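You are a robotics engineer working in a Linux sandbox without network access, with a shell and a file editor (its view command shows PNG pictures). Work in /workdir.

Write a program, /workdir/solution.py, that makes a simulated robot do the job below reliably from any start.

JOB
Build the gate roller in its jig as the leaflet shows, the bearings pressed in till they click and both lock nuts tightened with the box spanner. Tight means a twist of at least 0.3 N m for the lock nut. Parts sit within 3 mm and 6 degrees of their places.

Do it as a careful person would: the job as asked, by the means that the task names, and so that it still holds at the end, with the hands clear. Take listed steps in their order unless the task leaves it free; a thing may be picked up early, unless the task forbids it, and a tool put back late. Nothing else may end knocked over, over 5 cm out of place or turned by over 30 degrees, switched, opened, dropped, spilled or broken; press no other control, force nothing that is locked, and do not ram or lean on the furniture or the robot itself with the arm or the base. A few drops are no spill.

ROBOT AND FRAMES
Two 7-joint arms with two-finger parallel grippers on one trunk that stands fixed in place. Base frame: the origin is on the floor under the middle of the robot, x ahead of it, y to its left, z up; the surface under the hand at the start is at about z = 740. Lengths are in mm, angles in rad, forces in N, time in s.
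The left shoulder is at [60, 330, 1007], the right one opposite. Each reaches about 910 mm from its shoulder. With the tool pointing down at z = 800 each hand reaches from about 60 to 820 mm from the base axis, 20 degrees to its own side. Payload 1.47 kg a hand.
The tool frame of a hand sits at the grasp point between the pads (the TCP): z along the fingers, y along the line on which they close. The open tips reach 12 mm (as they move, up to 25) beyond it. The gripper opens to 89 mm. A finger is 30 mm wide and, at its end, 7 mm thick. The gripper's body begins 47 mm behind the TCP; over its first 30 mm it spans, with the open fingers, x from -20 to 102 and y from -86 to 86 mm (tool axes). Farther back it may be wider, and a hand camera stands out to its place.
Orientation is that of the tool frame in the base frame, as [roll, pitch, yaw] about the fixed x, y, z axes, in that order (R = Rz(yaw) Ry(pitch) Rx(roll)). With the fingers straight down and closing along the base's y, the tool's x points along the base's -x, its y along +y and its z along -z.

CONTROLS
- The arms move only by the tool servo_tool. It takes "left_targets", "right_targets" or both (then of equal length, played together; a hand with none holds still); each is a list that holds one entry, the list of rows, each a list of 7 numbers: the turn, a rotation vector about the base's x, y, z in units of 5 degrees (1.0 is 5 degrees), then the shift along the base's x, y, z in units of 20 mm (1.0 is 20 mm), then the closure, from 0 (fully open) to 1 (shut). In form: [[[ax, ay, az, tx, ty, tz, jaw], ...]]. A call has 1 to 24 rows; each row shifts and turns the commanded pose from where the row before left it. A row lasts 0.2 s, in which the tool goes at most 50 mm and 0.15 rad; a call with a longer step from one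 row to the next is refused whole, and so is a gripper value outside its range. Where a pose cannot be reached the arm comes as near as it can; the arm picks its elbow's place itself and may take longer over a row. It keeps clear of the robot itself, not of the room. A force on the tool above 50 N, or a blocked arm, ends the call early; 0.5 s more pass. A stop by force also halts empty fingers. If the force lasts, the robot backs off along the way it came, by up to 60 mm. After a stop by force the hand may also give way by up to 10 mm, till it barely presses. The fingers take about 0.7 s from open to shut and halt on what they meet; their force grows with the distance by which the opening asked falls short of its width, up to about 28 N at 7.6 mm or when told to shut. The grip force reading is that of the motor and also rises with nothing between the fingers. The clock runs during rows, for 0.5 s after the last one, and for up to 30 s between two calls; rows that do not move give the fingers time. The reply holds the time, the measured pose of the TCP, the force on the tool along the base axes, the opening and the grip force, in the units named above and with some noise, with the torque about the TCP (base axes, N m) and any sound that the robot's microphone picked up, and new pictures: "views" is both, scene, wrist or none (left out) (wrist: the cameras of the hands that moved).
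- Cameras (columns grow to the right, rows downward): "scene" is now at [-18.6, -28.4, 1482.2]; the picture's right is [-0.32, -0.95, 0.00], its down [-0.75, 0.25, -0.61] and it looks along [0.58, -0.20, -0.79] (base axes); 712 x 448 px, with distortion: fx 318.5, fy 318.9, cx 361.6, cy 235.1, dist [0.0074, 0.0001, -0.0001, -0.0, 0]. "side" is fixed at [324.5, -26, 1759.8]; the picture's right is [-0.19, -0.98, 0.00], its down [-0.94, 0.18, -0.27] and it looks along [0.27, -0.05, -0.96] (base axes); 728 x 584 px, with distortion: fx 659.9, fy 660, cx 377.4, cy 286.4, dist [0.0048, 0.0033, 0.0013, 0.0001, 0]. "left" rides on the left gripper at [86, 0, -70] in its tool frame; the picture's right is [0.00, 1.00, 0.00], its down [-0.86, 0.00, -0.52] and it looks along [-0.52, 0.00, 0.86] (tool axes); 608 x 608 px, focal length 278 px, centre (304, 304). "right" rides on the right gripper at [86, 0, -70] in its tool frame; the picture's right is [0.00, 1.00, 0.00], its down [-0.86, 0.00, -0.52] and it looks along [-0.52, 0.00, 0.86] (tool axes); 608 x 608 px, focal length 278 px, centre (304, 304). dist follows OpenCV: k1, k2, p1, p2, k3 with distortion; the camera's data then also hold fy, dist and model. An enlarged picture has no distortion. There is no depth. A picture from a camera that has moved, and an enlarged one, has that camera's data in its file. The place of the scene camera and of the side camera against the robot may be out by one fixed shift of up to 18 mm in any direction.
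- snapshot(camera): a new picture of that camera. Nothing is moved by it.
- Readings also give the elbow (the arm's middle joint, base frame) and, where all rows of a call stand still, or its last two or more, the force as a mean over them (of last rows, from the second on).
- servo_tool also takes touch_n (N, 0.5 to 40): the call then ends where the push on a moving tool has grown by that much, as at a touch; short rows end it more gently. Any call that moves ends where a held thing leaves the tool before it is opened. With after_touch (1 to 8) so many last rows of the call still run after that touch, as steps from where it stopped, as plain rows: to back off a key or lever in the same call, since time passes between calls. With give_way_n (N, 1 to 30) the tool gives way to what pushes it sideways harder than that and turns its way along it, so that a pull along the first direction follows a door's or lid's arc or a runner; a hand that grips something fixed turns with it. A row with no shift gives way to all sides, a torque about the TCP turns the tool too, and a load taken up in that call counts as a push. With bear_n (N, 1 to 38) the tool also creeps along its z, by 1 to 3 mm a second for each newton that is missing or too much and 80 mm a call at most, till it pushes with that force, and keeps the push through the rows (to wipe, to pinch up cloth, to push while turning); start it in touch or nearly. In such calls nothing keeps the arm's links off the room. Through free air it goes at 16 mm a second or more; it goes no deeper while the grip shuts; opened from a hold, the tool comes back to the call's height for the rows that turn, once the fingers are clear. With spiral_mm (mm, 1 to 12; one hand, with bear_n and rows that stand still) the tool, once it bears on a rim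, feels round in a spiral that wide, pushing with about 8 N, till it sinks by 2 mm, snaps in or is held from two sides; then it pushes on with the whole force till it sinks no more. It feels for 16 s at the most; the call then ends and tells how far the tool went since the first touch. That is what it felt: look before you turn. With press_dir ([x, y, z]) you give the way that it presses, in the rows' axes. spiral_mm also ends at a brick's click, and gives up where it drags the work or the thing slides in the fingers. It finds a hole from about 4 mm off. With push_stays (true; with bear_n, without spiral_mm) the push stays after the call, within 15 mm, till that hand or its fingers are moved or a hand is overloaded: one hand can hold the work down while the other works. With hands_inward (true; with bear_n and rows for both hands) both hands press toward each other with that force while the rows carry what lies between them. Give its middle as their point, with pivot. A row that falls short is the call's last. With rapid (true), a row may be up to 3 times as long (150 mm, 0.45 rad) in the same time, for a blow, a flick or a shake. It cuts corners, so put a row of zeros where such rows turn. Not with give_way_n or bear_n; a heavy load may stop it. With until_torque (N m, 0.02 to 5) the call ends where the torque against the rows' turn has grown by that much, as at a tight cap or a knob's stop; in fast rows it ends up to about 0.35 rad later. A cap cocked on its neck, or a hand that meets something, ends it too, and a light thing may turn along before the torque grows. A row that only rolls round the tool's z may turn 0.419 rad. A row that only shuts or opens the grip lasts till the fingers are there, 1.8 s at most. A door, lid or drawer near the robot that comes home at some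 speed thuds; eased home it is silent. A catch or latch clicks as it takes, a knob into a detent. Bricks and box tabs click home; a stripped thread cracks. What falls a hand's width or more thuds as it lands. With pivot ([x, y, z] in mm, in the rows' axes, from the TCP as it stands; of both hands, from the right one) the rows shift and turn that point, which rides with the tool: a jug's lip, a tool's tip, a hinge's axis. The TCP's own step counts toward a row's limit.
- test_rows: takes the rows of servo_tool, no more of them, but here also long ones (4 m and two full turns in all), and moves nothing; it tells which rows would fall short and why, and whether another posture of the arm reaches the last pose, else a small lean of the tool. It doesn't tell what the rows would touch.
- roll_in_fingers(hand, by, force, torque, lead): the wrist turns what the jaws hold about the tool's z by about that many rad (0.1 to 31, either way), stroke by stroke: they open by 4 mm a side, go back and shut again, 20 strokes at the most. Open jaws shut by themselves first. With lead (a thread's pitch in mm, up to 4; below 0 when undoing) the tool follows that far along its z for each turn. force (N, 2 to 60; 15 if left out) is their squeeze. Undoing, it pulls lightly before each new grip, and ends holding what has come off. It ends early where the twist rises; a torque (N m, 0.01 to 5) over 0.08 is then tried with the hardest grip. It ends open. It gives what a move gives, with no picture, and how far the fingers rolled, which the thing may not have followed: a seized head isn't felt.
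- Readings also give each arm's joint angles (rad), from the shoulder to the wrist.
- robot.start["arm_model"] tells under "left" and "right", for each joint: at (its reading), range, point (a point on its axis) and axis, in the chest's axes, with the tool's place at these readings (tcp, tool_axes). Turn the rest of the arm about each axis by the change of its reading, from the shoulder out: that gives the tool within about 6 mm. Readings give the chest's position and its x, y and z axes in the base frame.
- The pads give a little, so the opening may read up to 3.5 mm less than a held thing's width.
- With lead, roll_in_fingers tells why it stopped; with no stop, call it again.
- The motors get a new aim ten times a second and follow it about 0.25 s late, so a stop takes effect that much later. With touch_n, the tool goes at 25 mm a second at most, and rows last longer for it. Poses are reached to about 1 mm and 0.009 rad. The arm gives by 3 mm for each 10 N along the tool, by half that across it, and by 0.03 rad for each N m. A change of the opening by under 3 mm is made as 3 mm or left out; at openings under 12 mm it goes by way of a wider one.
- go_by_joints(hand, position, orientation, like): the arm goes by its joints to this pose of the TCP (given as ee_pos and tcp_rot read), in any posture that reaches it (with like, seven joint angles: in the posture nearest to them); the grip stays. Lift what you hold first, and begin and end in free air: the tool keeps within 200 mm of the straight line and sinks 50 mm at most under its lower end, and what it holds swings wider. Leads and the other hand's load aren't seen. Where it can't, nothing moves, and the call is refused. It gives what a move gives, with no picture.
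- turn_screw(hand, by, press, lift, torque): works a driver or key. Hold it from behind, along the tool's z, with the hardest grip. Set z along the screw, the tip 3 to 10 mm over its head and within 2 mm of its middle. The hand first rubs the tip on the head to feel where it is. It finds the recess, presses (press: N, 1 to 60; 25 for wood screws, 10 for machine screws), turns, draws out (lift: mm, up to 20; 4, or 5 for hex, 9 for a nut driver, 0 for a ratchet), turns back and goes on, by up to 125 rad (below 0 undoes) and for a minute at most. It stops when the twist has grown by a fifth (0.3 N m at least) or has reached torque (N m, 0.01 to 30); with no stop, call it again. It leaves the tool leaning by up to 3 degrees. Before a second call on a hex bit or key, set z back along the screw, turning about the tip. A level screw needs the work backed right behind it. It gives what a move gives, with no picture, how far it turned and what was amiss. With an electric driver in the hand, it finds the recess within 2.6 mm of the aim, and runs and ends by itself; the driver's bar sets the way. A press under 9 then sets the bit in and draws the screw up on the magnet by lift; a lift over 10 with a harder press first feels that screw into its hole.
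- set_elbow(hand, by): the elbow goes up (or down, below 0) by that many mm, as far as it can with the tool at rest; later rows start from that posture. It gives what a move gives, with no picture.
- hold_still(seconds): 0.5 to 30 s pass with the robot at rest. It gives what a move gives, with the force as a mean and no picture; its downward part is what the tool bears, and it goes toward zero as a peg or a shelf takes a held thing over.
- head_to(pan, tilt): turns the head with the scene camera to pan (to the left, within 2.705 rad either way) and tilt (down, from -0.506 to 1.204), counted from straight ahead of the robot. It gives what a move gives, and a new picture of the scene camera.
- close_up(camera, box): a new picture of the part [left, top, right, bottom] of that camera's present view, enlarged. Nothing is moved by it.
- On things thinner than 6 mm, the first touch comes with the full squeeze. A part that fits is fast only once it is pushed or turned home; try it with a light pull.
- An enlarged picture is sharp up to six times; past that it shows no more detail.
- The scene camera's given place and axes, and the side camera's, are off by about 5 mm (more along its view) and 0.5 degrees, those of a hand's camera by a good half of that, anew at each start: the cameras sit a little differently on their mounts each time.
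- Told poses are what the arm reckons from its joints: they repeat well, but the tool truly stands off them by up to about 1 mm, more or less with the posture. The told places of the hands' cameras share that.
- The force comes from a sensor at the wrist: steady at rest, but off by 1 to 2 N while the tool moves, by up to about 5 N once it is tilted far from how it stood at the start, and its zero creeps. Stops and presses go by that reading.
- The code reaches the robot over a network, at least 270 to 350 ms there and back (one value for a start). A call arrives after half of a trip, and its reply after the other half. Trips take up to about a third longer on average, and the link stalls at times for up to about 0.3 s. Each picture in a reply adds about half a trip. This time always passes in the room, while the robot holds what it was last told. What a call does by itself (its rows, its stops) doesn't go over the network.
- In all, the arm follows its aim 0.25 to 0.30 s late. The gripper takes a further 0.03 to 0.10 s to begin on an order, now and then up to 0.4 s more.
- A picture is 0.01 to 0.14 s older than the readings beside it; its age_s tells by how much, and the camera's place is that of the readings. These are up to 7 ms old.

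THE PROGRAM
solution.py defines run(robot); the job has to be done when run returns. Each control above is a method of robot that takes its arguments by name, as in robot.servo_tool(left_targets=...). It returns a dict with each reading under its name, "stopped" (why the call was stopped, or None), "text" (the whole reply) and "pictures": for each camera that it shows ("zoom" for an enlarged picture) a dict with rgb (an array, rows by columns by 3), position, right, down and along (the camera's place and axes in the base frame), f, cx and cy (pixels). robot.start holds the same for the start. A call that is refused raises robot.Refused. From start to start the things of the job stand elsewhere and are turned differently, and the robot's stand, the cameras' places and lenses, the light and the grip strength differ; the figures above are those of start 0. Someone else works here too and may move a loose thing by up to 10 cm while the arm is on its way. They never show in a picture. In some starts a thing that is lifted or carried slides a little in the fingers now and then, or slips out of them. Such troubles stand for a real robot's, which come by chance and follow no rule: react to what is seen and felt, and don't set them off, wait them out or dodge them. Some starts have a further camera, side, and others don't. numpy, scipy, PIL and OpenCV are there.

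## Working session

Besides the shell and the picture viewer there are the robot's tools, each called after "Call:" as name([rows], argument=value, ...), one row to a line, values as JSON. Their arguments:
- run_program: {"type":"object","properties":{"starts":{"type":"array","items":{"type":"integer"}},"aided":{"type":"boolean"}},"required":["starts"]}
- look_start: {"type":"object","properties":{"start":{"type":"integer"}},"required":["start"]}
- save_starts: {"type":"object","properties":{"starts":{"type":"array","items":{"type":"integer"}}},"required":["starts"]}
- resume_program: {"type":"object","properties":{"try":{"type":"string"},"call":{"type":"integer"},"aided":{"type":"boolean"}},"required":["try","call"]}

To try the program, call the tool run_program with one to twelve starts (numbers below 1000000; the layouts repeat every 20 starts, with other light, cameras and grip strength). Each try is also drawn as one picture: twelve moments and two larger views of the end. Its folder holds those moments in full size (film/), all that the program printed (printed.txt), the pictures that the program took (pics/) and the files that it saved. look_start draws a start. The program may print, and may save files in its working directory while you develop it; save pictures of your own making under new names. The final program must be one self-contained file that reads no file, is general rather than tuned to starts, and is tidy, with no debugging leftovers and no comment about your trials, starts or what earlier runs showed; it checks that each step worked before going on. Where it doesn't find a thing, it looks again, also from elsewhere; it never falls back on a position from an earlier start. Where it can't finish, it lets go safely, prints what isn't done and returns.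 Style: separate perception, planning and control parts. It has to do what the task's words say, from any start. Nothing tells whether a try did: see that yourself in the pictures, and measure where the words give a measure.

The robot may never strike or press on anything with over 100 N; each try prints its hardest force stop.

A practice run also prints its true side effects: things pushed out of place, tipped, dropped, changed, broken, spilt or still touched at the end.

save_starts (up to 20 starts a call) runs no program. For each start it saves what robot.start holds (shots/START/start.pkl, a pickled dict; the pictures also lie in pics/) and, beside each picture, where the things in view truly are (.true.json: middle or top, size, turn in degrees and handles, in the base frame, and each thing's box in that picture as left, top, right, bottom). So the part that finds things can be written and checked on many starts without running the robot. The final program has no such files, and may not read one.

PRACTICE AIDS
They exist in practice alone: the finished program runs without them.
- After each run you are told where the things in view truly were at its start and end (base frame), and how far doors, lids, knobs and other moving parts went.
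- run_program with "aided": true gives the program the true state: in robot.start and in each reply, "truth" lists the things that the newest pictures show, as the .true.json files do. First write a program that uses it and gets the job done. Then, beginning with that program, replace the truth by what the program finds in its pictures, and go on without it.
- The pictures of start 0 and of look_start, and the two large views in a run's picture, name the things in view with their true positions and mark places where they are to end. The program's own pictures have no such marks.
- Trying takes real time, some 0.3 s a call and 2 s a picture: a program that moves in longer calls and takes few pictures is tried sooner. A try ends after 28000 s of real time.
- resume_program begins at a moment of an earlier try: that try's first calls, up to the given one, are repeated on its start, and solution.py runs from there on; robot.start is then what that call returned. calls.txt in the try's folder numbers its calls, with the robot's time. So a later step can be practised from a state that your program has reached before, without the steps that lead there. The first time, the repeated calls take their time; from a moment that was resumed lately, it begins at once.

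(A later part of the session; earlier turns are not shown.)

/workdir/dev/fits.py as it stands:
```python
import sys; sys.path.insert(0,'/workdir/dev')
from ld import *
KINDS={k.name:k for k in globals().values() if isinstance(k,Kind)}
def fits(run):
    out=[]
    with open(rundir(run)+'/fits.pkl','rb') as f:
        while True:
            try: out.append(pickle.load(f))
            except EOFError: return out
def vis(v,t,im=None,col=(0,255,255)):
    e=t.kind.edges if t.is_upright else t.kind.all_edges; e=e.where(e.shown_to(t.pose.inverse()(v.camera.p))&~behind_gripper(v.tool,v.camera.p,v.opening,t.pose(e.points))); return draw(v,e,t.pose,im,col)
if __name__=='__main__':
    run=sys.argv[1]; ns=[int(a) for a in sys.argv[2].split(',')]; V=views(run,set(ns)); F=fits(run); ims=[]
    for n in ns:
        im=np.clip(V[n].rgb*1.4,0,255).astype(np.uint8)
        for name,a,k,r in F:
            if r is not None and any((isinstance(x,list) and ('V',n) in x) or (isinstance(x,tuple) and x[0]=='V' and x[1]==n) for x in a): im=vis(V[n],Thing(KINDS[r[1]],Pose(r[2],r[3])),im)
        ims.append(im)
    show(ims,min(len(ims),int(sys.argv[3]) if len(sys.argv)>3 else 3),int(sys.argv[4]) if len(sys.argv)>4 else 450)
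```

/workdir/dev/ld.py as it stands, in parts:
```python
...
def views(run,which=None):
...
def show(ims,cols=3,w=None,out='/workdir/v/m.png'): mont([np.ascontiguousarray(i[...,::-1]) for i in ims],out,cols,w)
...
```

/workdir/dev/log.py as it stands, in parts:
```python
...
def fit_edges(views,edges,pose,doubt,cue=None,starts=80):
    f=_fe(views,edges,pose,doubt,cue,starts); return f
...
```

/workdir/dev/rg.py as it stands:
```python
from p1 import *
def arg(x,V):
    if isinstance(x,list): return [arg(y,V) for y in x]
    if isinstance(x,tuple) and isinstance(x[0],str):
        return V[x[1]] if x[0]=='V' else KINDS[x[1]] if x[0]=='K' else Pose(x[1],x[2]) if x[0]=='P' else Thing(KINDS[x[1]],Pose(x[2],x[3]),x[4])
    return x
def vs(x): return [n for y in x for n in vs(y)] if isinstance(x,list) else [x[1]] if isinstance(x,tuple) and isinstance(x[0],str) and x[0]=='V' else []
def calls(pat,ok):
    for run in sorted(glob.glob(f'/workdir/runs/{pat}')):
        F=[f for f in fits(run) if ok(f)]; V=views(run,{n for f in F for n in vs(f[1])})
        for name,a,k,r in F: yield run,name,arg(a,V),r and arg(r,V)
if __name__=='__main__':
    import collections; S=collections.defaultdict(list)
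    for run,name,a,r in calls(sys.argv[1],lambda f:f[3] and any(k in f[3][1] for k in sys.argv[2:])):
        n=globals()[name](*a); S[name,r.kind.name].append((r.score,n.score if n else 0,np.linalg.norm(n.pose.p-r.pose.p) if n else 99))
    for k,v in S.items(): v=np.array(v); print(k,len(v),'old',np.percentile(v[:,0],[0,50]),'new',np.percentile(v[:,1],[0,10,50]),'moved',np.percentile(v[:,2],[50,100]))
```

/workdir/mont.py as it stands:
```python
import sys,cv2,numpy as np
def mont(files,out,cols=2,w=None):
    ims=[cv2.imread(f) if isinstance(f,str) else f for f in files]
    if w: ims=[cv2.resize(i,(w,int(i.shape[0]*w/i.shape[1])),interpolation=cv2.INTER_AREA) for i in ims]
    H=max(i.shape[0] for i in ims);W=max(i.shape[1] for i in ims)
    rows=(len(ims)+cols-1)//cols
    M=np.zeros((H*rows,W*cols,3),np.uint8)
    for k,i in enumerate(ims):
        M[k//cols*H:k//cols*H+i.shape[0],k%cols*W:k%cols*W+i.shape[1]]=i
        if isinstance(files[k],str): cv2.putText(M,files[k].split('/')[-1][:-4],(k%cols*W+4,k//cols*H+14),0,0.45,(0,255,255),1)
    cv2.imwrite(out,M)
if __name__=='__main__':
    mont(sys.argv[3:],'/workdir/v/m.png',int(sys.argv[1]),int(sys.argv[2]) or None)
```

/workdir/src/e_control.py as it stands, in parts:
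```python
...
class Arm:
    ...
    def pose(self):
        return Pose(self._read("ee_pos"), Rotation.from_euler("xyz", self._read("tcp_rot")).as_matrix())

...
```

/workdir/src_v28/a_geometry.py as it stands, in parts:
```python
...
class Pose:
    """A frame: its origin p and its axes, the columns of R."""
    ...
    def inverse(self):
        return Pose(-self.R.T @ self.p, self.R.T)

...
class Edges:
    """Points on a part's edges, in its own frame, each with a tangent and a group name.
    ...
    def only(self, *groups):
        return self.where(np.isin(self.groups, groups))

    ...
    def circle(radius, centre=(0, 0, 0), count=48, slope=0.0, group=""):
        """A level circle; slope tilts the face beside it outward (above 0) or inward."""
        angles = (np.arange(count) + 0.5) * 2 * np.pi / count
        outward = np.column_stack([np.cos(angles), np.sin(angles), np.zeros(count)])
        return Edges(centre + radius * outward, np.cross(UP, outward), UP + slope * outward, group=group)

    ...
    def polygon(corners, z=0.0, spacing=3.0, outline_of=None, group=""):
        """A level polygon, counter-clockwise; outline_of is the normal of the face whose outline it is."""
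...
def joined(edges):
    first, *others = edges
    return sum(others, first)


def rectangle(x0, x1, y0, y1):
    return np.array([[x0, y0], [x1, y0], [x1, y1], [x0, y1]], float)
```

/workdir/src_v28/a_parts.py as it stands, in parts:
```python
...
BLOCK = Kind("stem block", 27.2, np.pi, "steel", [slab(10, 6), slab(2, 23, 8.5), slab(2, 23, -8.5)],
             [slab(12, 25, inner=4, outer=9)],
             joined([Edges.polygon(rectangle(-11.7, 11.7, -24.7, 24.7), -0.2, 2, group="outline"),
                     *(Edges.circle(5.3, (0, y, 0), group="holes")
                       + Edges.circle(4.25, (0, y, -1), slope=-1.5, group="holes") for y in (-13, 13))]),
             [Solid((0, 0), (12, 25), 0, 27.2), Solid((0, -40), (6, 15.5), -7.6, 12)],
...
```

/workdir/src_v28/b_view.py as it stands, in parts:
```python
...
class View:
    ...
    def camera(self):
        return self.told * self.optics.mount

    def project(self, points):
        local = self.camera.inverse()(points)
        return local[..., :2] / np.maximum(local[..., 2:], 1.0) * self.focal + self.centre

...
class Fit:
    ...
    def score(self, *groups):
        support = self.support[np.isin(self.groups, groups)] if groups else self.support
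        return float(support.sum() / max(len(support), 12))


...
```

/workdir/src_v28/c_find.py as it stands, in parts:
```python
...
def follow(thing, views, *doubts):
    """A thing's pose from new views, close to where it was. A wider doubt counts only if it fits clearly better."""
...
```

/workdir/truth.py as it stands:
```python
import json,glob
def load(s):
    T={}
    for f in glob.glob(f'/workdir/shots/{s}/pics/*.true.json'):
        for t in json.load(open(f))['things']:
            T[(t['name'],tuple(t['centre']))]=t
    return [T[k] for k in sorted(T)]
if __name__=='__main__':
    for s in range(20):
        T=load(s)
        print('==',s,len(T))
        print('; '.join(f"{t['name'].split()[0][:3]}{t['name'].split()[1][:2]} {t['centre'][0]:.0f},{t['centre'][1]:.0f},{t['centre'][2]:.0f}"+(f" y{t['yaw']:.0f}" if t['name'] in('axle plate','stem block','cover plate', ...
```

```bash
cd /workdir && python3 dev/fits.py runs/028_start225 68,74,78 3 500; grep -n "in hand\|aim\|slide\|spiral\|hover" runs/028_start225/log.txt | sed -n 1,60p; cat dev/ld.py
```

```text
27:[c47 v20] hover 0.74 [-1.19 -0.38 -0.  ]
30:[c52 v21] aim 0.47 [-0.29  0.02  0.  ]
31:[c54 v22] in hand 0.67 [ 3.31  0.02 33.74] [-0.26  0.85  0.14] [ 0.   -0.    0.01] 7.9
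32:[c60 v22] slide [ 0.29 -0.45 -0.62] 8.0 [-0.6 -0.7 -2.5]
40:[c73 v26] hover 0.78 [ 0.19  0.2  -0.  ]
43:[c81 v27] aim 0.85 [-0.15 -0.16 -0.  ]
44:[c83 v28] in hand 0.88 [ 1.21  0.09 20.7 ] [-0.01 -0.35  0.09] [-0. -0. -0.] 21.2
45:[c86 v28] slide [ 0.4   0.69 -0.74] 44.0 [-0.9 -0.7  1.8]
53:[c98 v31] hover 0.82 [-0.11 -0.23  0.  ]
56:[c104 v32] aim 0.81 [ 0.15 -0.48  0.  ]
57:[c106 v33] in hand 0.86 [-0.19  0.12 16.74] [-0.38 -0.13 -0.19] [ 0.01 -0.   -0.  ] 21.6
58:[c110 v33] slide [-0.24 -0.02 -0.86] 44.0 [-0.2  0.3  1. ]
66:[c122 v36] hover 0.64 [ 0.19 -0.07 -0.  ]
69:[c128 v37] aim 0.87 [-0.18 -0.08 -0.  ]
70:[c130 v38] in hand 0.75 [0.32 0.09 6.28] [-0.53 -0.32 -0.18] [-0.01  0.01 -0.  ] 54.7
71:[c135 v38] slide [ 0.38 -0.07 -0.49] 44.0 [ 0.1  0.3 -0.3]
79:[c146 v41] hover 0.61 [ 0.16  0.01 -0.  ]
82:[c151 v42] aim 0.9 [ 0.39  0.25 -0.  ]
83:[c153 v43] in hand 0.89 [-0.74 -0.18  5.69] [-0.15  0.14  0.23] [-0.01  0.01 -0.  ] 55.4
84:[c160 v43] slide [ 0.23 -0.32 -0.41] 44.0 [-0.8  0.2  0.5]
92:[c171 v46] hover 0.85 [ 0.08  0.03 -0.  ]
95:[c179 v47] aim 0.93 [ 0.13 -0.13 -0.  ]
96:[c181 v48] in hand 0.86 [-10.52   0.1   20.05] [-0.51 -0.24 -0.31] [0. 0. 0.] 29.5
98:[c184 v48] slide [-0.01  0.7  15.51] 28.8 [-0.2 -0.1 -0.3]
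99:[c185 v48] slide [-0.11 -0.   -0.49] 28.8 [-1.   2.4  1.1]
111:[c212 v51] hover 0.87 [ 0.09  0.09 -0.  ]
114:[c217 v52] aim 0.91 [-0.01 -0.25  0.  ]
115:[c219 v53] in hand 0.87 [ 0.47  0.09 19.76] [-0.01  0.18  0.04] [-0. -0. -0.] 29.9
116:[c223 v53] slide [-0.3   0.19 -1.29] 28.8 [ 0.1  0.1 -0.2]
128:[c246 v56] hover 0.84 [ 0.05  0.03 -0.  ]
131:[c251 v57] aim 0.87 [-0.18 -0.05  0.  ]
132:[c253 v58] in hand 0.9 [ 8.59  0.05 17.05] [-0.52 -0.52 -0.31] [-0.  0. -0.] 22.0
133:[c259 v58] slide [-0.01  0.38 -0.59] 26.0 [-0.1 -0.4  2.7]
141:[c271 v61] hover 0.75 [-0.23 -0.17  0.  ]
144:[c277 v62] aim 0.87 [-0.01  0.08 -0.  ]
145:[c279 v63] in hand 0.86 [ 0.48  0.09 17.52] [ 0.33 -0.21 -0.02] [0. 0. 0.] 22.0
146:[c281 v63] slide [-0.08  0.76 -0.65] 26.0 [-0.2 -0.3  1.9]
154:[c292 v66] hover 0.64 [-0.08  0.19  0.  ]
157:[c297 v67] aim 0.9 [-0.03  0.43  0.  ]
158:[c299 v68] in hand 0.64 [ 0.14  0.04 21.5 ] [-3.22  0.58  3.56] [ 0.02 -0.03 -0.01] 24.1
160:[c305 v68] slide [ 0.43 -0.22 19.09] 22.2 [-0.1 -0.1 -2.6]
162:[c306 v68] slide [ 0.43 -0.12 19.09] 22.2 [-0.3 -0.2 -2. ]
164:[c307 v68] slide [-0.07 -0.02 19.09] 22.2 [-0.3 -0.4 -2.8]
166:[c308 v68] slide [ 0.13 -0.02 19.09] 22.2 [-0.4 -0.6 -2.3]
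170:[c315 v70] hover 0.65 [-0.33  0.08  0.  ]
174:[c318 v70] slide [ 0.4  -0.2  21.78] inf [-0.6 -0.3  0.3]
176:[c319 v70] slide [-0.1   0.   21.78] inf [-1.  -0.2  0.6]
178:[c320 v70] slide [ 0.7  -0.3  21.88] inf [-1.   0.1  0.9]
180:[c321 v70] slide [ 0.3   0.1  21.88] inf [-0.2 -0.2  0.5]
184:[c328 v72] hover 0.66 [ 0.29  0.29 -0.  ]
187:[c333 v73] aim 0.92 [ 0.13 -0.1  -0.  ]
188:[c335 v74] in hand 0.66 [-0.96  0.1  21.42] [-3.81  0.12  4.11] [ 0.02 -0.03  0.  ] 24.1
190:[c341 v74] slide [-0.   -0.17 18.85] 22.2 [ 0.  -0.1 -2.5]
192:[c342 v74] slide [ 0.4  -0.47 18.85] 22.2 [-0.5  0.1 -1.1]
194:[c343 v74] slide [-0.2   0.83 18.95] 22.2 [-0.1 -0.1 -2.7]
196:[c344 v74] slide [-0.3  -0.37 18.85] 22.2 [ 0.  -0.3 -2.7]
200:[c351 v76] hover 0.67 [ 0.03  0.07 -0.  ]
203:[c356 v77] aim 0.91 [-0.   -0.01 -0.  ]
204:[c358 v78] in hand 0.66 [-0.21  0.14 20.74] [-3.54  0.17  3.5 ] [ 0.05 -0.04  0.  ] 24.1
206:[c364 v78] slide [ 0.13  0.12 19.07] 22.2 [ 0.1 -0.1 -2.4]
import glob,pickle,sys,os
exec(''.join(open(f).read() for f in sorted(glob.glob('/workdir/src/*.py'))))
np.set_printoptions(precision=2,suppress=True,linewidth=200)
sys.path.insert(0,'/workdir')
from mont import mont
import truth
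def say(*a): pass
def rundir(n): return sorted(glob.glob(f'/workdir/runs/{int(n):03d}_*'))[0] if not os.path.isdir(str(n)) else n
def views(run,which=None):
    out=[]; O={}
    def OP(d):
        o=O.setdefault(d.get('oid',len(out)),Optics()); o.mount=Pose(*d['mount']); o.wood=d.get('wood',o.wood); return o
    with open(rundir(run)+'/views.pkl','rb') as f:
        while True:
            try: d=pickle.load(f)
            except EOFError: break
            if which is not None and len(out) not in which: OP(d); out.append(None); continue
            d['rgb']=cv2.imdecode(d['jpg'],1)[...,::-1]; v=View(d,OP(d),d.get('opening',88.8)); v.tag=d['tag']; v.n=len(out); out.append(v)
    return out
def show(ims,cols=3,w=None,out='/workdir/v/m.png'): mont([np.ascontiguousarray(i[...,::-1]) for i in ims],out,cols,w)
def grid(pl,g=10,gain=1.5):
    im=np.clip(pl.rgb*float(gain),0,255).astype(np.uint8)
    for k in range(-30,31):
        x=int(round(pl.middle[0]+k*g/pl.step)); y=int(round(pl.middle[1]+k*g/pl.step))
        if 0<=x<im.shape[1]: im[::4,x]=(0,255,255) if k else (255,0,0)
        if 0<=y<im.shape[0]: im[y,::4]=(0,255,255) if k else (255,0,0)
    return im

def draw(v,edges,pose,im=None,col=(0,255,255),gain=1.4):
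    if im is None: im=np.clip(v.rgb*gain,0,255).astype(np.uint8)
    for p in v.project(pose(edges.points)):
        if abs(p).max()<2000: cv2.circle(im,tuple(np.round(p*16).astype(int).tolist()),16,col,-1,cv2.LINE_AA,4)
    return im
def survey(s,run='006'):
    d=f'/workdir/runs/{run}_start{s}'; V=views(d); T,M=pickle.load(open(d+'/truth.pkl','rb'))
    for k,side in enumerate(('left','right')):
        o=Optics(Pose(*M[side]),wood_colour(V[7*k:7*k+7]))
        for v in V:
            if 7*k<=v.n<7*k+7 or np.allclose(v.optics.mount.p,o.mount.p): v.optics=o
    return V,T
class Plan(Grid):
    def __init__(s,v,f,h,st): Grid.__init__(s,f,h,st); s.rgb=s.redraw(v,v.rgb)
```

View /workdir/v/m.png

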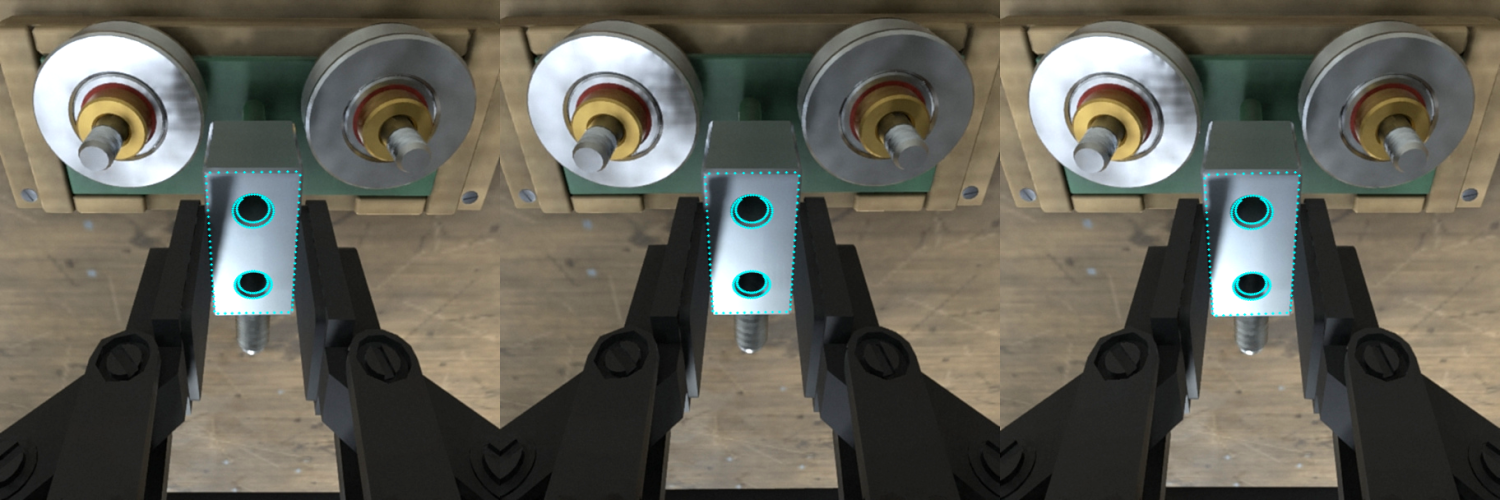

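```bash
cd /workdir && cat > dev/b1.py <<'EOF'
from fits import *
run='/workdir/runs/028_start225'; V=views(run,{68,74}); ims=[]
for name,a,k,r in fits(run):
    if name=='follow' and a[1] in ([('V',68)],):
        v=V[a[1][0][1]]
        for t in (None,a[0],r):
            im=np.clip(v.rgb*1.2,0,255).astype(np.uint8); c=v.project(a[0][2]).astype(int); x0,y0=c[0]-80,c[1]-115
            im=cv2.resize(im[y0:y0+220,x0:x0+160],None,fx=4,fy=4,interpolation=cv2.INTER_CUBIC)
            if t:
                for p in v.project(Pose(t[2],t[3])(BLOCK.edges.points)): cv2.circle(im,tuple(np.round(((p-[x0,y0]+.5)*4-.5)*16).astype(int).tolist()),24,(255,0,0),-1,cv2.LINE_AA,4)
            ims.append(im)
show(ims,3,600)
EOF
cd dev && python3 b1.py; cd ..; for d in runs/02[6-9]_*; do grep -h "in hand" $d/log.txt | awk -v d=$d '$NF>23.5 && $NF<24.6 {print d, $0}'; done
```

```text
runs/028_start216 [c301 v68] in hand 0.64 [ 2.65 -0.22 17.44] [ 0.3   0.1  -0.24] [0. 0. 0.] 23.9
runs/028_start218 [c310 v68] in hand 0.73 [ 3.63 -0.17 17.76] [-0.02 -0.17 -0.16] [-0.  0. -0.] 24.0
runs/028_start219 [c323 v75] in hand 0.6 [ 3.27 -0.09 17.43] [0.13 0.17 0.13] [0.   0.01 0.  ] 24.0
runs/028_start222 [c297 v68] in hand 0.79 [ 3.66  0.2  16.56] [0.13 0.13 0.02] [0.   0.01 0.01] 24.1
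runs/028_start223 [c362 v82] in hand 0.65 [-0.65  0.18 20.24] [-3.67  0.11  3.87] [ 0.02 -0.03 -0.  ] 23.9
runs/028_start223 [c385 v86] in hand 0.65 [ 3.27  0.04 17.29] [-0.12 -0.62 -0.56] [ 0.01  0.01 -0.01] 23.9
runs/028_start224 [c329 v74] in hand 0.75 [ 3.56  0.06 17.19] [ 0.11  0.36 -0.35] [-0.    0.01  0.  ] 24.0
runs/028_start225 [c299 v68] in hand 0.64 [ 0.14  0.04 21.5 ] [-3.22  0.58  3.56] [ 0.02 -0.03 -0.01] 24.1
runs/028_start225 [c335 v74] in hand 0.66 [-0.96  0.1  21.42] [-3.81  0.12  4.11] [ 0.02 -0.03  0.  ] 24.1
runs/028_start225 [c358 v78] in hand 0.66 [-0.21  0.14 20.74] [-3.54  0.17  3.5 ] [ 0.05 -0.04  0.  ] 24.1
runs/028_start225 [c437 v96] in hand 0.67 [-0.27  0.07 20.4 ] [-2.79 -0.2   3.15] [ 0.02 -0.03  0.  ] 24.1
runs/028_start225 [c458 v100] in hand 0.67 [-1.18  0.04 21.46] [-3.63 -0.49  4.07] [ 0.02 -0.04  0.  ] 24.1
runs/028_start225 [c480 v104] in hand 0.66 [-1.    0.1  21.79] [-3.27  0.03  4.03] [ 0.03 -0.03 -0.  ] 24.1
runs/028_start225 [c505 v108] in hand 0.67 [-0.79  0.07 21.36] [-3.33 -0.09  3.95] [ 0.03 -0.03  0.  ] 24.1
runs/028_start225 [c529 v112] in hand 0.66 [-0.49  0.01 21.04] [-3.65 -0.02  3.8 ] [-0.01 -0.03 -0.  ] 24.1
runs/028_start225 [c549 v116] in hand 0.67 [-0.23  0.09 20.78] [-3.44 -0.25  3.84] [ 0.03 -0.03 -0.  ] 24.1
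runs/028_start226 [c312 v68] in hand 0.69 [ 2.78 -0.01 17.37] [-0.12 -0.42 -0.02] [-0.    0.01 -0.  ] 24.1
runs/028_start227 [c301 v68] in hand 0.78 [-2.4  -0.02 16.99] [ 0.25  0.62 -0.51] [-0.    0.01 -0.  ] 24.0
runs/028_start228 [c305 v68] in hand 0.71 [-1.77 -0.05 17.28] [ 0.88  0.08 -0.37] [0.   0.01 0.  ] 24.1
runs/029_start230 [c356 v89] in hand 0.63 [ 2.86  0.11 17.54] [ 0.1   0.7  -0.27] [ 0.  0. -0.] 24.0
runs/029_start250 [c369 v91] in hand 0.74 [ 3.09 -0.1  17.56] [ 0.28  0.09 -0.26] [0.   0.01 0.  ] 24.1
runs/029_start270 [c372 v89] in hand 0.68 [ 2.98  0.11 17.43] [-0.08 -0.09 -0.21] [ 0.  0. -0.] 24.0
```

View /workdir/v/m.png

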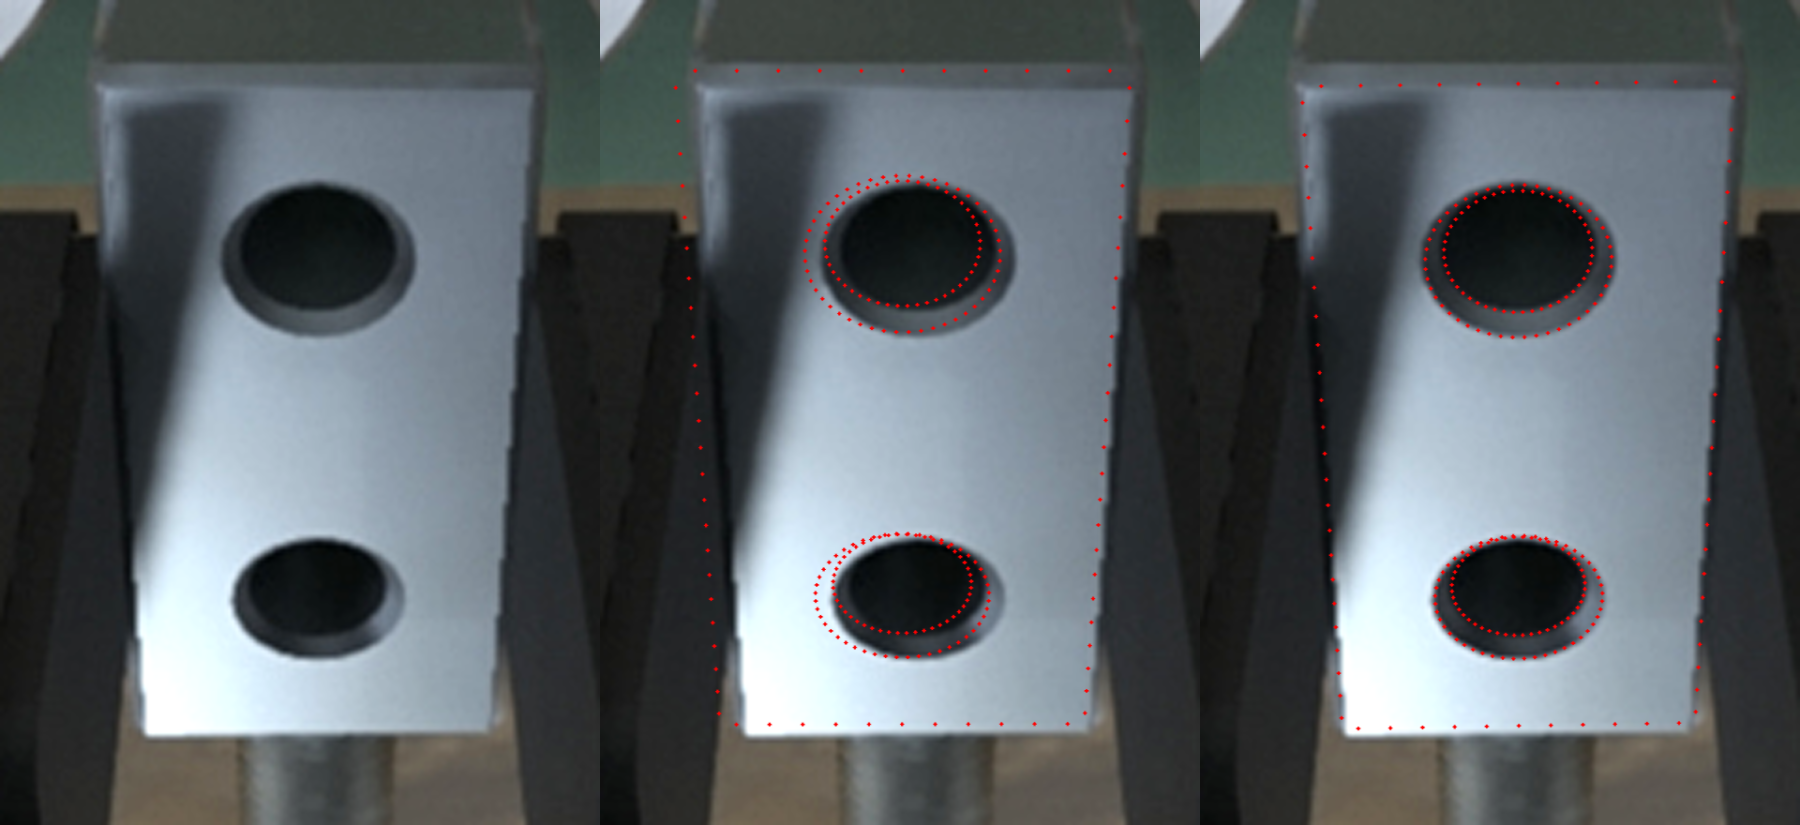

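```bash
cd /workdir/dev && cat > b2.py <<'EOF'
from rg import *
import collections
R=collections.defaultdict(list)
def prof(v,pose,pts_fn,ts):
    out=[]
    for t in ts:
        P=pose(pts_fn(t)); px=v.project(P).astype(np.float32)[None]
        out.append(cv2.remap(v.tones,px,None,cv2.INTER_LINEAR)[0])
    out=np.array(out); g=np.linalg.norm(out[2:]-out[:-2],axis=2); g=g/(g.max(axis=0,keepdims=True)+.03)
    return g.mean(axis=1)
A=np.linspace(0,2*np.pi,40)
lines={'x+':(lambda t:[[t,y,0] for y in range(-20,21,2)],10,13.5),'x-':(lambda t:[[-t,y,0] for y in range(-20,21,2)],10,13.5),
 'y+':(lambda t:[[x,t,0] for x in range(-9,10)],23,26.5),'y-':(lambda t:[[x,-t,0] for x in range(-9,10)],23,26.5),
 'h+':(lambda t:np.c_[t*np.cos(A),13+t*np.sin(A),0*A],3.5,7),'h-':(lambda t:np.c_[t*np.cos(A),-13+t*np.sin(A),0*A],3.5,7)}
for run,name,a,r in calls('02[89]_*',lambda f:f[3] and 'block' in f[3][1] and f[0]=='follow'):
    if len(a[1])!=1 or not a[0].is_upright: continue
    v=a[1][0]; f=fit_edges([v],BLOCK.edges.only('holes'),a[0].pose,(1,1,0,0,0,0.015)); f2=fit_edges([v],BLOCK.edges.only('holes'),f.pose,(2,2,2,0,0,0.015))
    c=f.pose.inverse()(v.camera.p)
    print(run[-12:],round(f.score(),2),round(f2.score(),2),f2.pose.p-f.pose.p,c)
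    for k,(fn,lo,hi) in lines.items(): R[k,c[1]>0].append(prof(v,f.pose,fn,np.arange(lo,hi,.05)))
for (k,s),p in sorted(R.items()):
    ts=np.arange(lines[k][1],lines[k][2],.05)[1:-1]; p=np.mean(p,axis=0); pk=[(round(ts[i],2),round(float(p[i]),2)) for i in range(1,len(p)-1) if p[i]>=p[i-1] and p[i]>p[i+1] and p[i]>.12]
    print(k,s,len(R[k,s]),[(float(a),b) for a,b in pk])
EOF
python3 b2.py; cat ../src/a_geometry.py | sed -n 1,217p
```

```text
028_start216 0.78 0.79 [-0.35  0.   -0.35] [ 1.66 83.79 86.6 ]
028_start217 0.76 0.78 [ 0.   -0.18  0.35] [ 58.5    1.1  108.65]
028_start218 0.82 0.82 [0.02 0.   0.02] [-0.76 75.18 94.93]
028_start219 0.71 0.73 [-0.7  -0.03 -0.68] [-4.3  86.93 89.08]
028_start222 0.89 0.89 [-0.01  0.   -0.01] [-0.35 85.06 85.76]
028_start223 0.72 0.73 [-0.53 -0.01 -0.51] [-1.07 86.58 85.39]
028_start223 0.76 0.78 [-0.48 -0.   -0.52] [-0.82 76.95 82.59]
028_start224 0.85 0.89 [-0.63  0.01 -0.64] [ 2.39 86.64 89.01]
028_start225 0.7 0.76 [-0.75 -0.03 -0.82] [-0.8  78.32 85.7 ]
028_start225 0.65 0.76 [-1.12 -0.02 -1.21] [-0.77 79.12 84.96]
028_start225 0.72 0.76 [-0.61 -0.01 -0.65] [-0.24 79.13 84.41]
028_start225 0.76 0.78 [-0.43 -0.   -0.44] [-0.36 79.37 84.57]
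028_start225 0.75 0.77 [-0.51 -0.   -0.54] [ 0.16 79.09 85.85]
028_start225 0.64 0.77 [-1.14 -0.02 -1.24] [-0.51 78.95 84.97]
028_start225 0.68 0.77 [-1.   -0.01 -1.07] [-0.19 78.95 84.94]
028_start225 0.69 0.76 [-0.93 -0.01 -0.97] [-0.4  79.14 84.51]
028_start225 0.64 0.77 [-1.18 -0.04 -1.26] [-0.51 78.97 83.71]
028_start226 0.75 0.82 [-0.79  0.03 -0.83] [ 2.43 81.31 85.8 ]
028_start227 0.83 0.84 [ 0.35  0.   -0.35] [ -0.32 -91.28  88.14]
028_start228 0.79 0.79 [ 0.16  0.   -0.16] [  1.07 -86.28  85.37]
029_start230 0.76 0.77 [-0.37 -0.   -0.37] [ 0.13 83.17 85.67]
029_start250 0.81 0.82 [-0.38  0.   -0.41] [-0.57 81.13 88.7 ]
029_start270 0.75 0.76 [0.1 0.  0.1] [-2.62 85.41 88.21]
h+ False 2 [(4.35, 0.16), (5.25, 0.49)]
h+ True 21 [(3.6, 0.3), (4.6, 0.28), (5.25, 0.59)]
h- False 2 [(4.0, 0.21), (4.3, 0.19), (4.5, 0.17), (4.65, 0.16), (5.3, 0.59)]
h- True 21 [(5.1, 0.61)]
x+ False 2 [(11.0, 0.63), (11.75, 0.33), (12.35, 0.18)]
x+ True 21 [(11.15, 0.72), (11.8, 0.25)]
x- False 2 [(11.05, 0.6), (11.75, 0.37), (12.4, 0.14), (12.5, 0.14), (12.75, 0.14)]
x- True 21 [(11.05, 0.6), (11.7, 0.48)]
y+ False 2 [(23.15, 0.2), (23.25, 0.2), (23.5, 0.35), (23.6, 0.36), (23.9, 0.43), (24.0, 0.44), (24.1, 0.42), (24.35, 0.33), (24.65, 0.24), (24.75, 0.24), (25.75, 0.14), (25.95, 0.14)]
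y+ True 21 [(23.15, 0.17), (24.0, 0.34), (25.65, 0.58)]
y- False 2 [(24.9, 0.57), (25.3, 0.19), (26.05, 0.37)]
y- True 21 [(25.1, 0.72)]
"""Builds the gate roller in its jig, as the leaflet shows.

The file has five parts: measures, perception (hand cameras only), planning
(reach, clearance, choice of grip), control (the arms) and the job itself.
Lengths are in mm, angles in rad, forces in N.
"""
import functools
import itertools

import cv2
import numpy as np
from scipy.optimize import least_squares
from scipy.spatial.transform import Rotation

# =============================================================================
# Measures
# =============================================================================

UP = np.array([0.0, 0.0, 1.0])


def turn(vector):
    """Rotation matrix of a rotation vector."""
    return Rotation.from_rotvec(vector).as_matrix()


def turn_between(start, end):
    """Rotation vector, in base axes, that takes one rotation matrix to another."""
    return Rotation.from_matrix(end @ start.T).as_rotvec()


def wrap(angle, period=2 * np.pi):
    return (angle + period / 2) % period - period / 2


def flat_distance(a, b):
    return float(np.hypot(a[0] - b[0], a[1] - b[1]))


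class Pose:
    """A frame: its origin p and its axes, the columns of R."""

    def __init__(self, p=(0, 0, 0), R=None):
        self.p = np.array(p, float)
        self.R = np.eye(3) if R is None else np.array(R, float)

    @staticmethod
    def level(p, yaw=0.0):
        return Pose(p, turn(UP * yaw))

    def __mul__(self, other):
        return Pose(self.p + self.R @ other.p, self.R @ other.R)

    def __call__(self, points):
        return np.asarray(points, float) @ self.R.T + self.p

    def inverse(self):
        return Pose(-self.R.T @ self.p, self.R.T)

    def shifted(self, shift):
        return Pose(self.p + shift, self.R)

    def raised(self, height):
        return self.shifted(UP * height)

    def is_near(self, other, distance, angle):
        return np.linalg.norm(self.p - other.p) <= distance and np.linalg.norm(turn_between(self.R, other.R)) <= angle

    @property
    def yaw(self):
        return float(np.arctan2(self.R[1, 0], self.R[0, 0]))

    @property
    def tilt(self):
        """Angle of the z axis to the vertical, up or down."""
        return float(np.arccos(min(1.0, abs(self.R[2, 2]))))


def tool_axes(yaw, lean=0.0):
    """Fingers down, the camera's side toward yaw, the tips leaning toward the camera's side."""
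    return turn([0, 0, yaw]) @ turn([0, -lean, 0]) @ turn([np.pi, 0, 0])


BENCH_Z = 740.0
SIGNS = {"left": 1, "right": -1}
SHOULDERS = {side: np.array([60.0, sign * 330.0, 1007.0]) for side, sign in SIGNS.items()}
FULL_OPENING = 88.8
FINGER_HALF_WIDTH = 15.0
HAND_CAMERA = Pose([86.2, 0.0, -70.5], turn([0, -0.5433, 0]) @ turn([0, 0, np.pi / 2]))
HAND_FOCAL, HAND_SIZE = 278.4, 608
SIGHT_AHEAD = 0.28
CAMERA_AND_WRIST = np.array([[[38, -22, -95], [104, 22, -47]], [[-55, -55, -300], [55, 55, -150]]], float)


def tip_reach(opening):
    """How far the finger tips stand out beyond the TCP at this opening."""
    return float(np.interp(opening, [0, 13, 22, 30, 40, 56, 71, 89], [24.3, 24.9, 24.9, 24.5, 23.8, 21.7, 18.3, 12.3]))


def gripper_boxes(opening):
    """The fingers, their links and the gripper's body as (low, high) corners in the tool frame."""
    inner, tip = opening / 2, tip_reach(opening)
    boxes = [([-38, -60, -150], [38, 60, -52])]
    for side in (-1, 1):
        for half, thick, start, end in ((15, 7, 0, 46), (9, 14, 8, 46), (15, 18, 37, 52), (15, 32, 47, 62), (15, 46, 57, 80)):
            ys = sorted((side * inner, side * (inner + thick)))
            boxes.append(([-half, ys[0], tip - end], [half, ys[1], tip - start]))
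    return np.array(boxes, float)


def behind_gripper(tool, eye, opening, points):
    """Which of some points the gripper hides from an eye."""
    to_tool = tool.inverse()
    spans = (to_tool(points) - to_tool(eye))[:, None, None] + 1e-9
    shares = (gripper_boxes(opening) - to_tool(eye)) / spans
    enter, leave = shares.min(axis=2).max(axis=2), shares.max(axis=2).min(axis=2)
    return np.any((enter < leave) & (enter < 1.0) & (leave > 0.0), axis=1)


class Edges:
    """Points on a part's edges, in its own frame, each with a tangent and a group name.

    An edge shows where just one of its two faces looks toward the camera. With
    one face given it is a plain edge of that face, with two a piece of outline.
    """

    def __init__(self, points, tangents, face=UP, other_face=0.0, group=""):
        self.points = np.array(points, float)
        self.tangents, self.face, self.other_face = (np.broadcast_to(each, self.points.shape)
                                                     for each in (tangents, face, other_face))
        self.groups = np.broadcast_to(group, len(self.points))

    def _columns(self):
        return self.points, self.tangents, self.face, self.other_face, self.groups

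    def __add__(self, other):
        return Edges(*(np.concatenate(pair) for pair in zip(self._columns(), other._columns())))

    def where(self, chosen):
        return Edges(*(column[chosen] for column in self._columns()))

    def only(self, *groups):
        return self.where(np.isin(self.groups, groups))

    def without_slopes(self):
        """Less the edges of sloping faces, which hold only for a view from above."""
        return self.where(~self.face[:, :2].any(axis=1) | self.other_face.any(axis=1))

    def posed(self, pose):
        return Edges(pose(self.points), *(each @ pose.R.T for each in self._columns()[1:4]), self.groups)

    def shown_to(self, eye):
        sight = (eye - self.points) / np.linalg.norm(eye - self.points, axis=1, keepdims=True)
        facing, other_facing = np.einsum("ij,ij->i", self.face, sight), np.einsum("ij,ij->i", self.other_face, sight)
        return np.where(other_facing == 0, facing > 0.15, facing * other_facing < 0)

    @staticmethod
    def circle(radius, centre=(0, 0, 0), count=48, slope=0.0, group=""):
        """A level circle; slope tilts the face beside it outward (above 0) or inward."""
        angles = (np.arange(count) + 0.5) * 2 * np.pi / count
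        outward = np.column_stack([np.cos(angles), np.sin(angles), np.zeros(count)])
        return Edges(centre + radius * outward, np.cross(UP, outward), UP + slope * outward, group=group)

    @staticmethod
    def polygon(corners, z=0.0, spacing=3.0, outline_of=None, group=""):
        """A level polygon, counter-clockwise; outline_of is the normal of the face whose outline it is."""
        corners = np.column_stack([corners, np.full(len(corners), z)])
        points, tangents = [], []
        for start, end in zip(corners, np.roll(corners, -1, axis=0)):
            length = np.linalg.norm(end - start)
            count = max(2, int(length / spacing))
            points.append(start + np.outer((np.arange(count) + 0.5) / count, end - start))
            tangents.append(np.tile((end - start) / length, (count, 1)))
        points, tangents = np.vstack(points), np.vstack(tangents)
        if outline_of is None:
            return Edges(points, tangents, group=group)
        return Edges(points, tangents, outline_of, np.cross(tangents, UP), group)

    @staticmethod
    def lathe(profile, spacing, group=""):
        """The outline of a shape that is round about z; the profile holds radius and z from the top down."""
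        def spokes(count, first=0.0):
            angles = (np.arange(count) + first) * 2 * np.pi / count
            return np.column_stack([np.cos(angles), np.sin(angles), np.zeros(count)])

        def normals(step, outward):
            return step[0] * UP - step[1] * outward

        steps, edges = np.diff(profile, axis=0), []
        for (radius, z), above, below in zip(profile[1:], steps, steps[1:]):
            outward = spokes(int(10 * radius / spacing))
            edges.append(Edges(radius * outward + z * UP, np.cross(UP, outward), normals(above, outward), normals(below, outward), group))
        for start, step in zip(profile, steps):
            count = int(abs(step[1]) / spacing)
            edges += [Edges(radius * spokes(40) + z * UP, step[0] * spokes(40) + step[1] * UP,
                            normals(step, spokes(40, -0.5)), normals(step, spokes(40, 0.5)), group)
                      for radius, z in (start + step * (i + 0.5) / count for i in range(count))]
        return joined(edges)

    @staticmethod
    def walls(corners, top, bottom, spacing):
        """The edges of the side faces of an upright prism."""
        edges = []
        for start, end in zip(corners, np.roll(corners, -1, axis=0)):
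            frame = Pose.level([*start, 0], np.arctan2(*(end - start)[::-1])) * Pose(R=turn([np.pi / 2, 0, 0]))
            edges.append(Edges.polygon(rectangle(0, np.linalg.norm(end - start), bottom, top), 0, spacing).posed(frame))
        return joined(edges)


def joined(edges):
    first, *others = edges
    return sum(others, first)


def rectangle(x0, x1, y0, y1):
    return np.array([[x0, y0], [x1, y0], [x1, y1], [x0, y1]], float)
```

```bash
cd /workdir/dev && cat > b3.py <<'EOF'
from rg import *
C=[(run,a,r) for run,name,a,r in calls('02[89]_*',lambda f:f[3] and 'block' in f[3][1] and f[0]=='follow') if len(a[1])==1 and a[0].is_upright]
def model(ro,ri,d,hx=11,y0=-25,y1=24,ch=1):
    return joined([Edges.polygon(rectangle(-hx,hx,y0,y1),0,2,group="outline"),*(Edges.circle(ro,(0,y,0),group="holes")+Edges.circle(ri,(0,y,-d),slope=-1.5,group="holes") for y in (-13,13))])
for p in [(5.3,4.25,1),(5.25,4.25,1),(5.2,4.2,1),(5.2,4.3,1),(5.15,4.25,.9),(5.15,4.15,1),(5.2,4.2,1,11.1),(5.2,4.2,1,11,-25,24.2)]:
    BLOCK.edges=model(*p); out=[]
    for run,a,r in C:
        n=follow(*a); f=fit_edges(a[1],BLOCK.edges,n.pose,(3,3,3,.1,.1,.03)); d=a[1][0].tool.R.T
        out.append([n.score,f.score(),*(d@(n.pose.p-a[0].pose.p)),*(d@(f.pose.p-a[0].pose.p))])
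    out=np.array(out); print(p,out.mean(0),out.std(0),out.min(0)[0])
EOF
python3 b3.py
```

```text
(5.3, 4.25, 1) [ 0.74  0.74  0.05  0.11 -0.15  0.17  0.1  -0.28] [0.06 0.06 0.35 0.44 0.16 0.44 0.44 0.25] 0.6774118278428238
(5.25, 4.25, 1) [ 0.76  0.76  0.09  0.12 -0.22  0.24  0.12 -0.38] [0.05 0.05 0.35 0.44 0.16 0.45 0.44 0.25] 0.7053424752583439
(5.2, 4.2, 1) [ 0.79  0.79  0.17  0.12 -0.36  0.39  0.12 -0.6 ] [0.04 0.04 0.36 0.44 0.15 0.46 0.44 0.25] 0.704622086085652
(5.2, 4.3, 1) [ 0.75  0.76  0.11  0.12 -0.25  0.27  0.12 -0.43] [0.05 0.05 0.35 0.44 0.16 0.44 0.44 0.25] 0.6889608932041984
(5.15, 4.25, 0.9) [ 0.75  0.76  0.21  0.12 -0.36  0.46  0.11 -0.63] [0.04 0.04 0.36 0.44 0.15 0.46 0.44 0.25] 0.6571969434537303
(5.15, 4.15, 1) [ 0.8   0.8   0.26  0.12 -0.48  0.57  0.12 -0.82] [0.04 0.04 0.36 0.44 0.15 0.47 0.44 0.26] 0.6546608049330849
(5.2, 4.2, 1, 11.1) [ 0.79  0.79 -0.11  0.12 -0.05 -0.1   0.12 -0.07] [0.04 0.04 0.37 0.44 0.17 0.46 0.44 0.27] 0.6893941279514892
(5.2, 4.2, 1, 11, -25, 24.2) [ 0.79  0.79  0.12  0.12 -0.32  0.33  0.11 -0.55] [0.04 0.04 0.37 0.44 0.16 0.47 0.44 0.27] 0.7018629257163864
```

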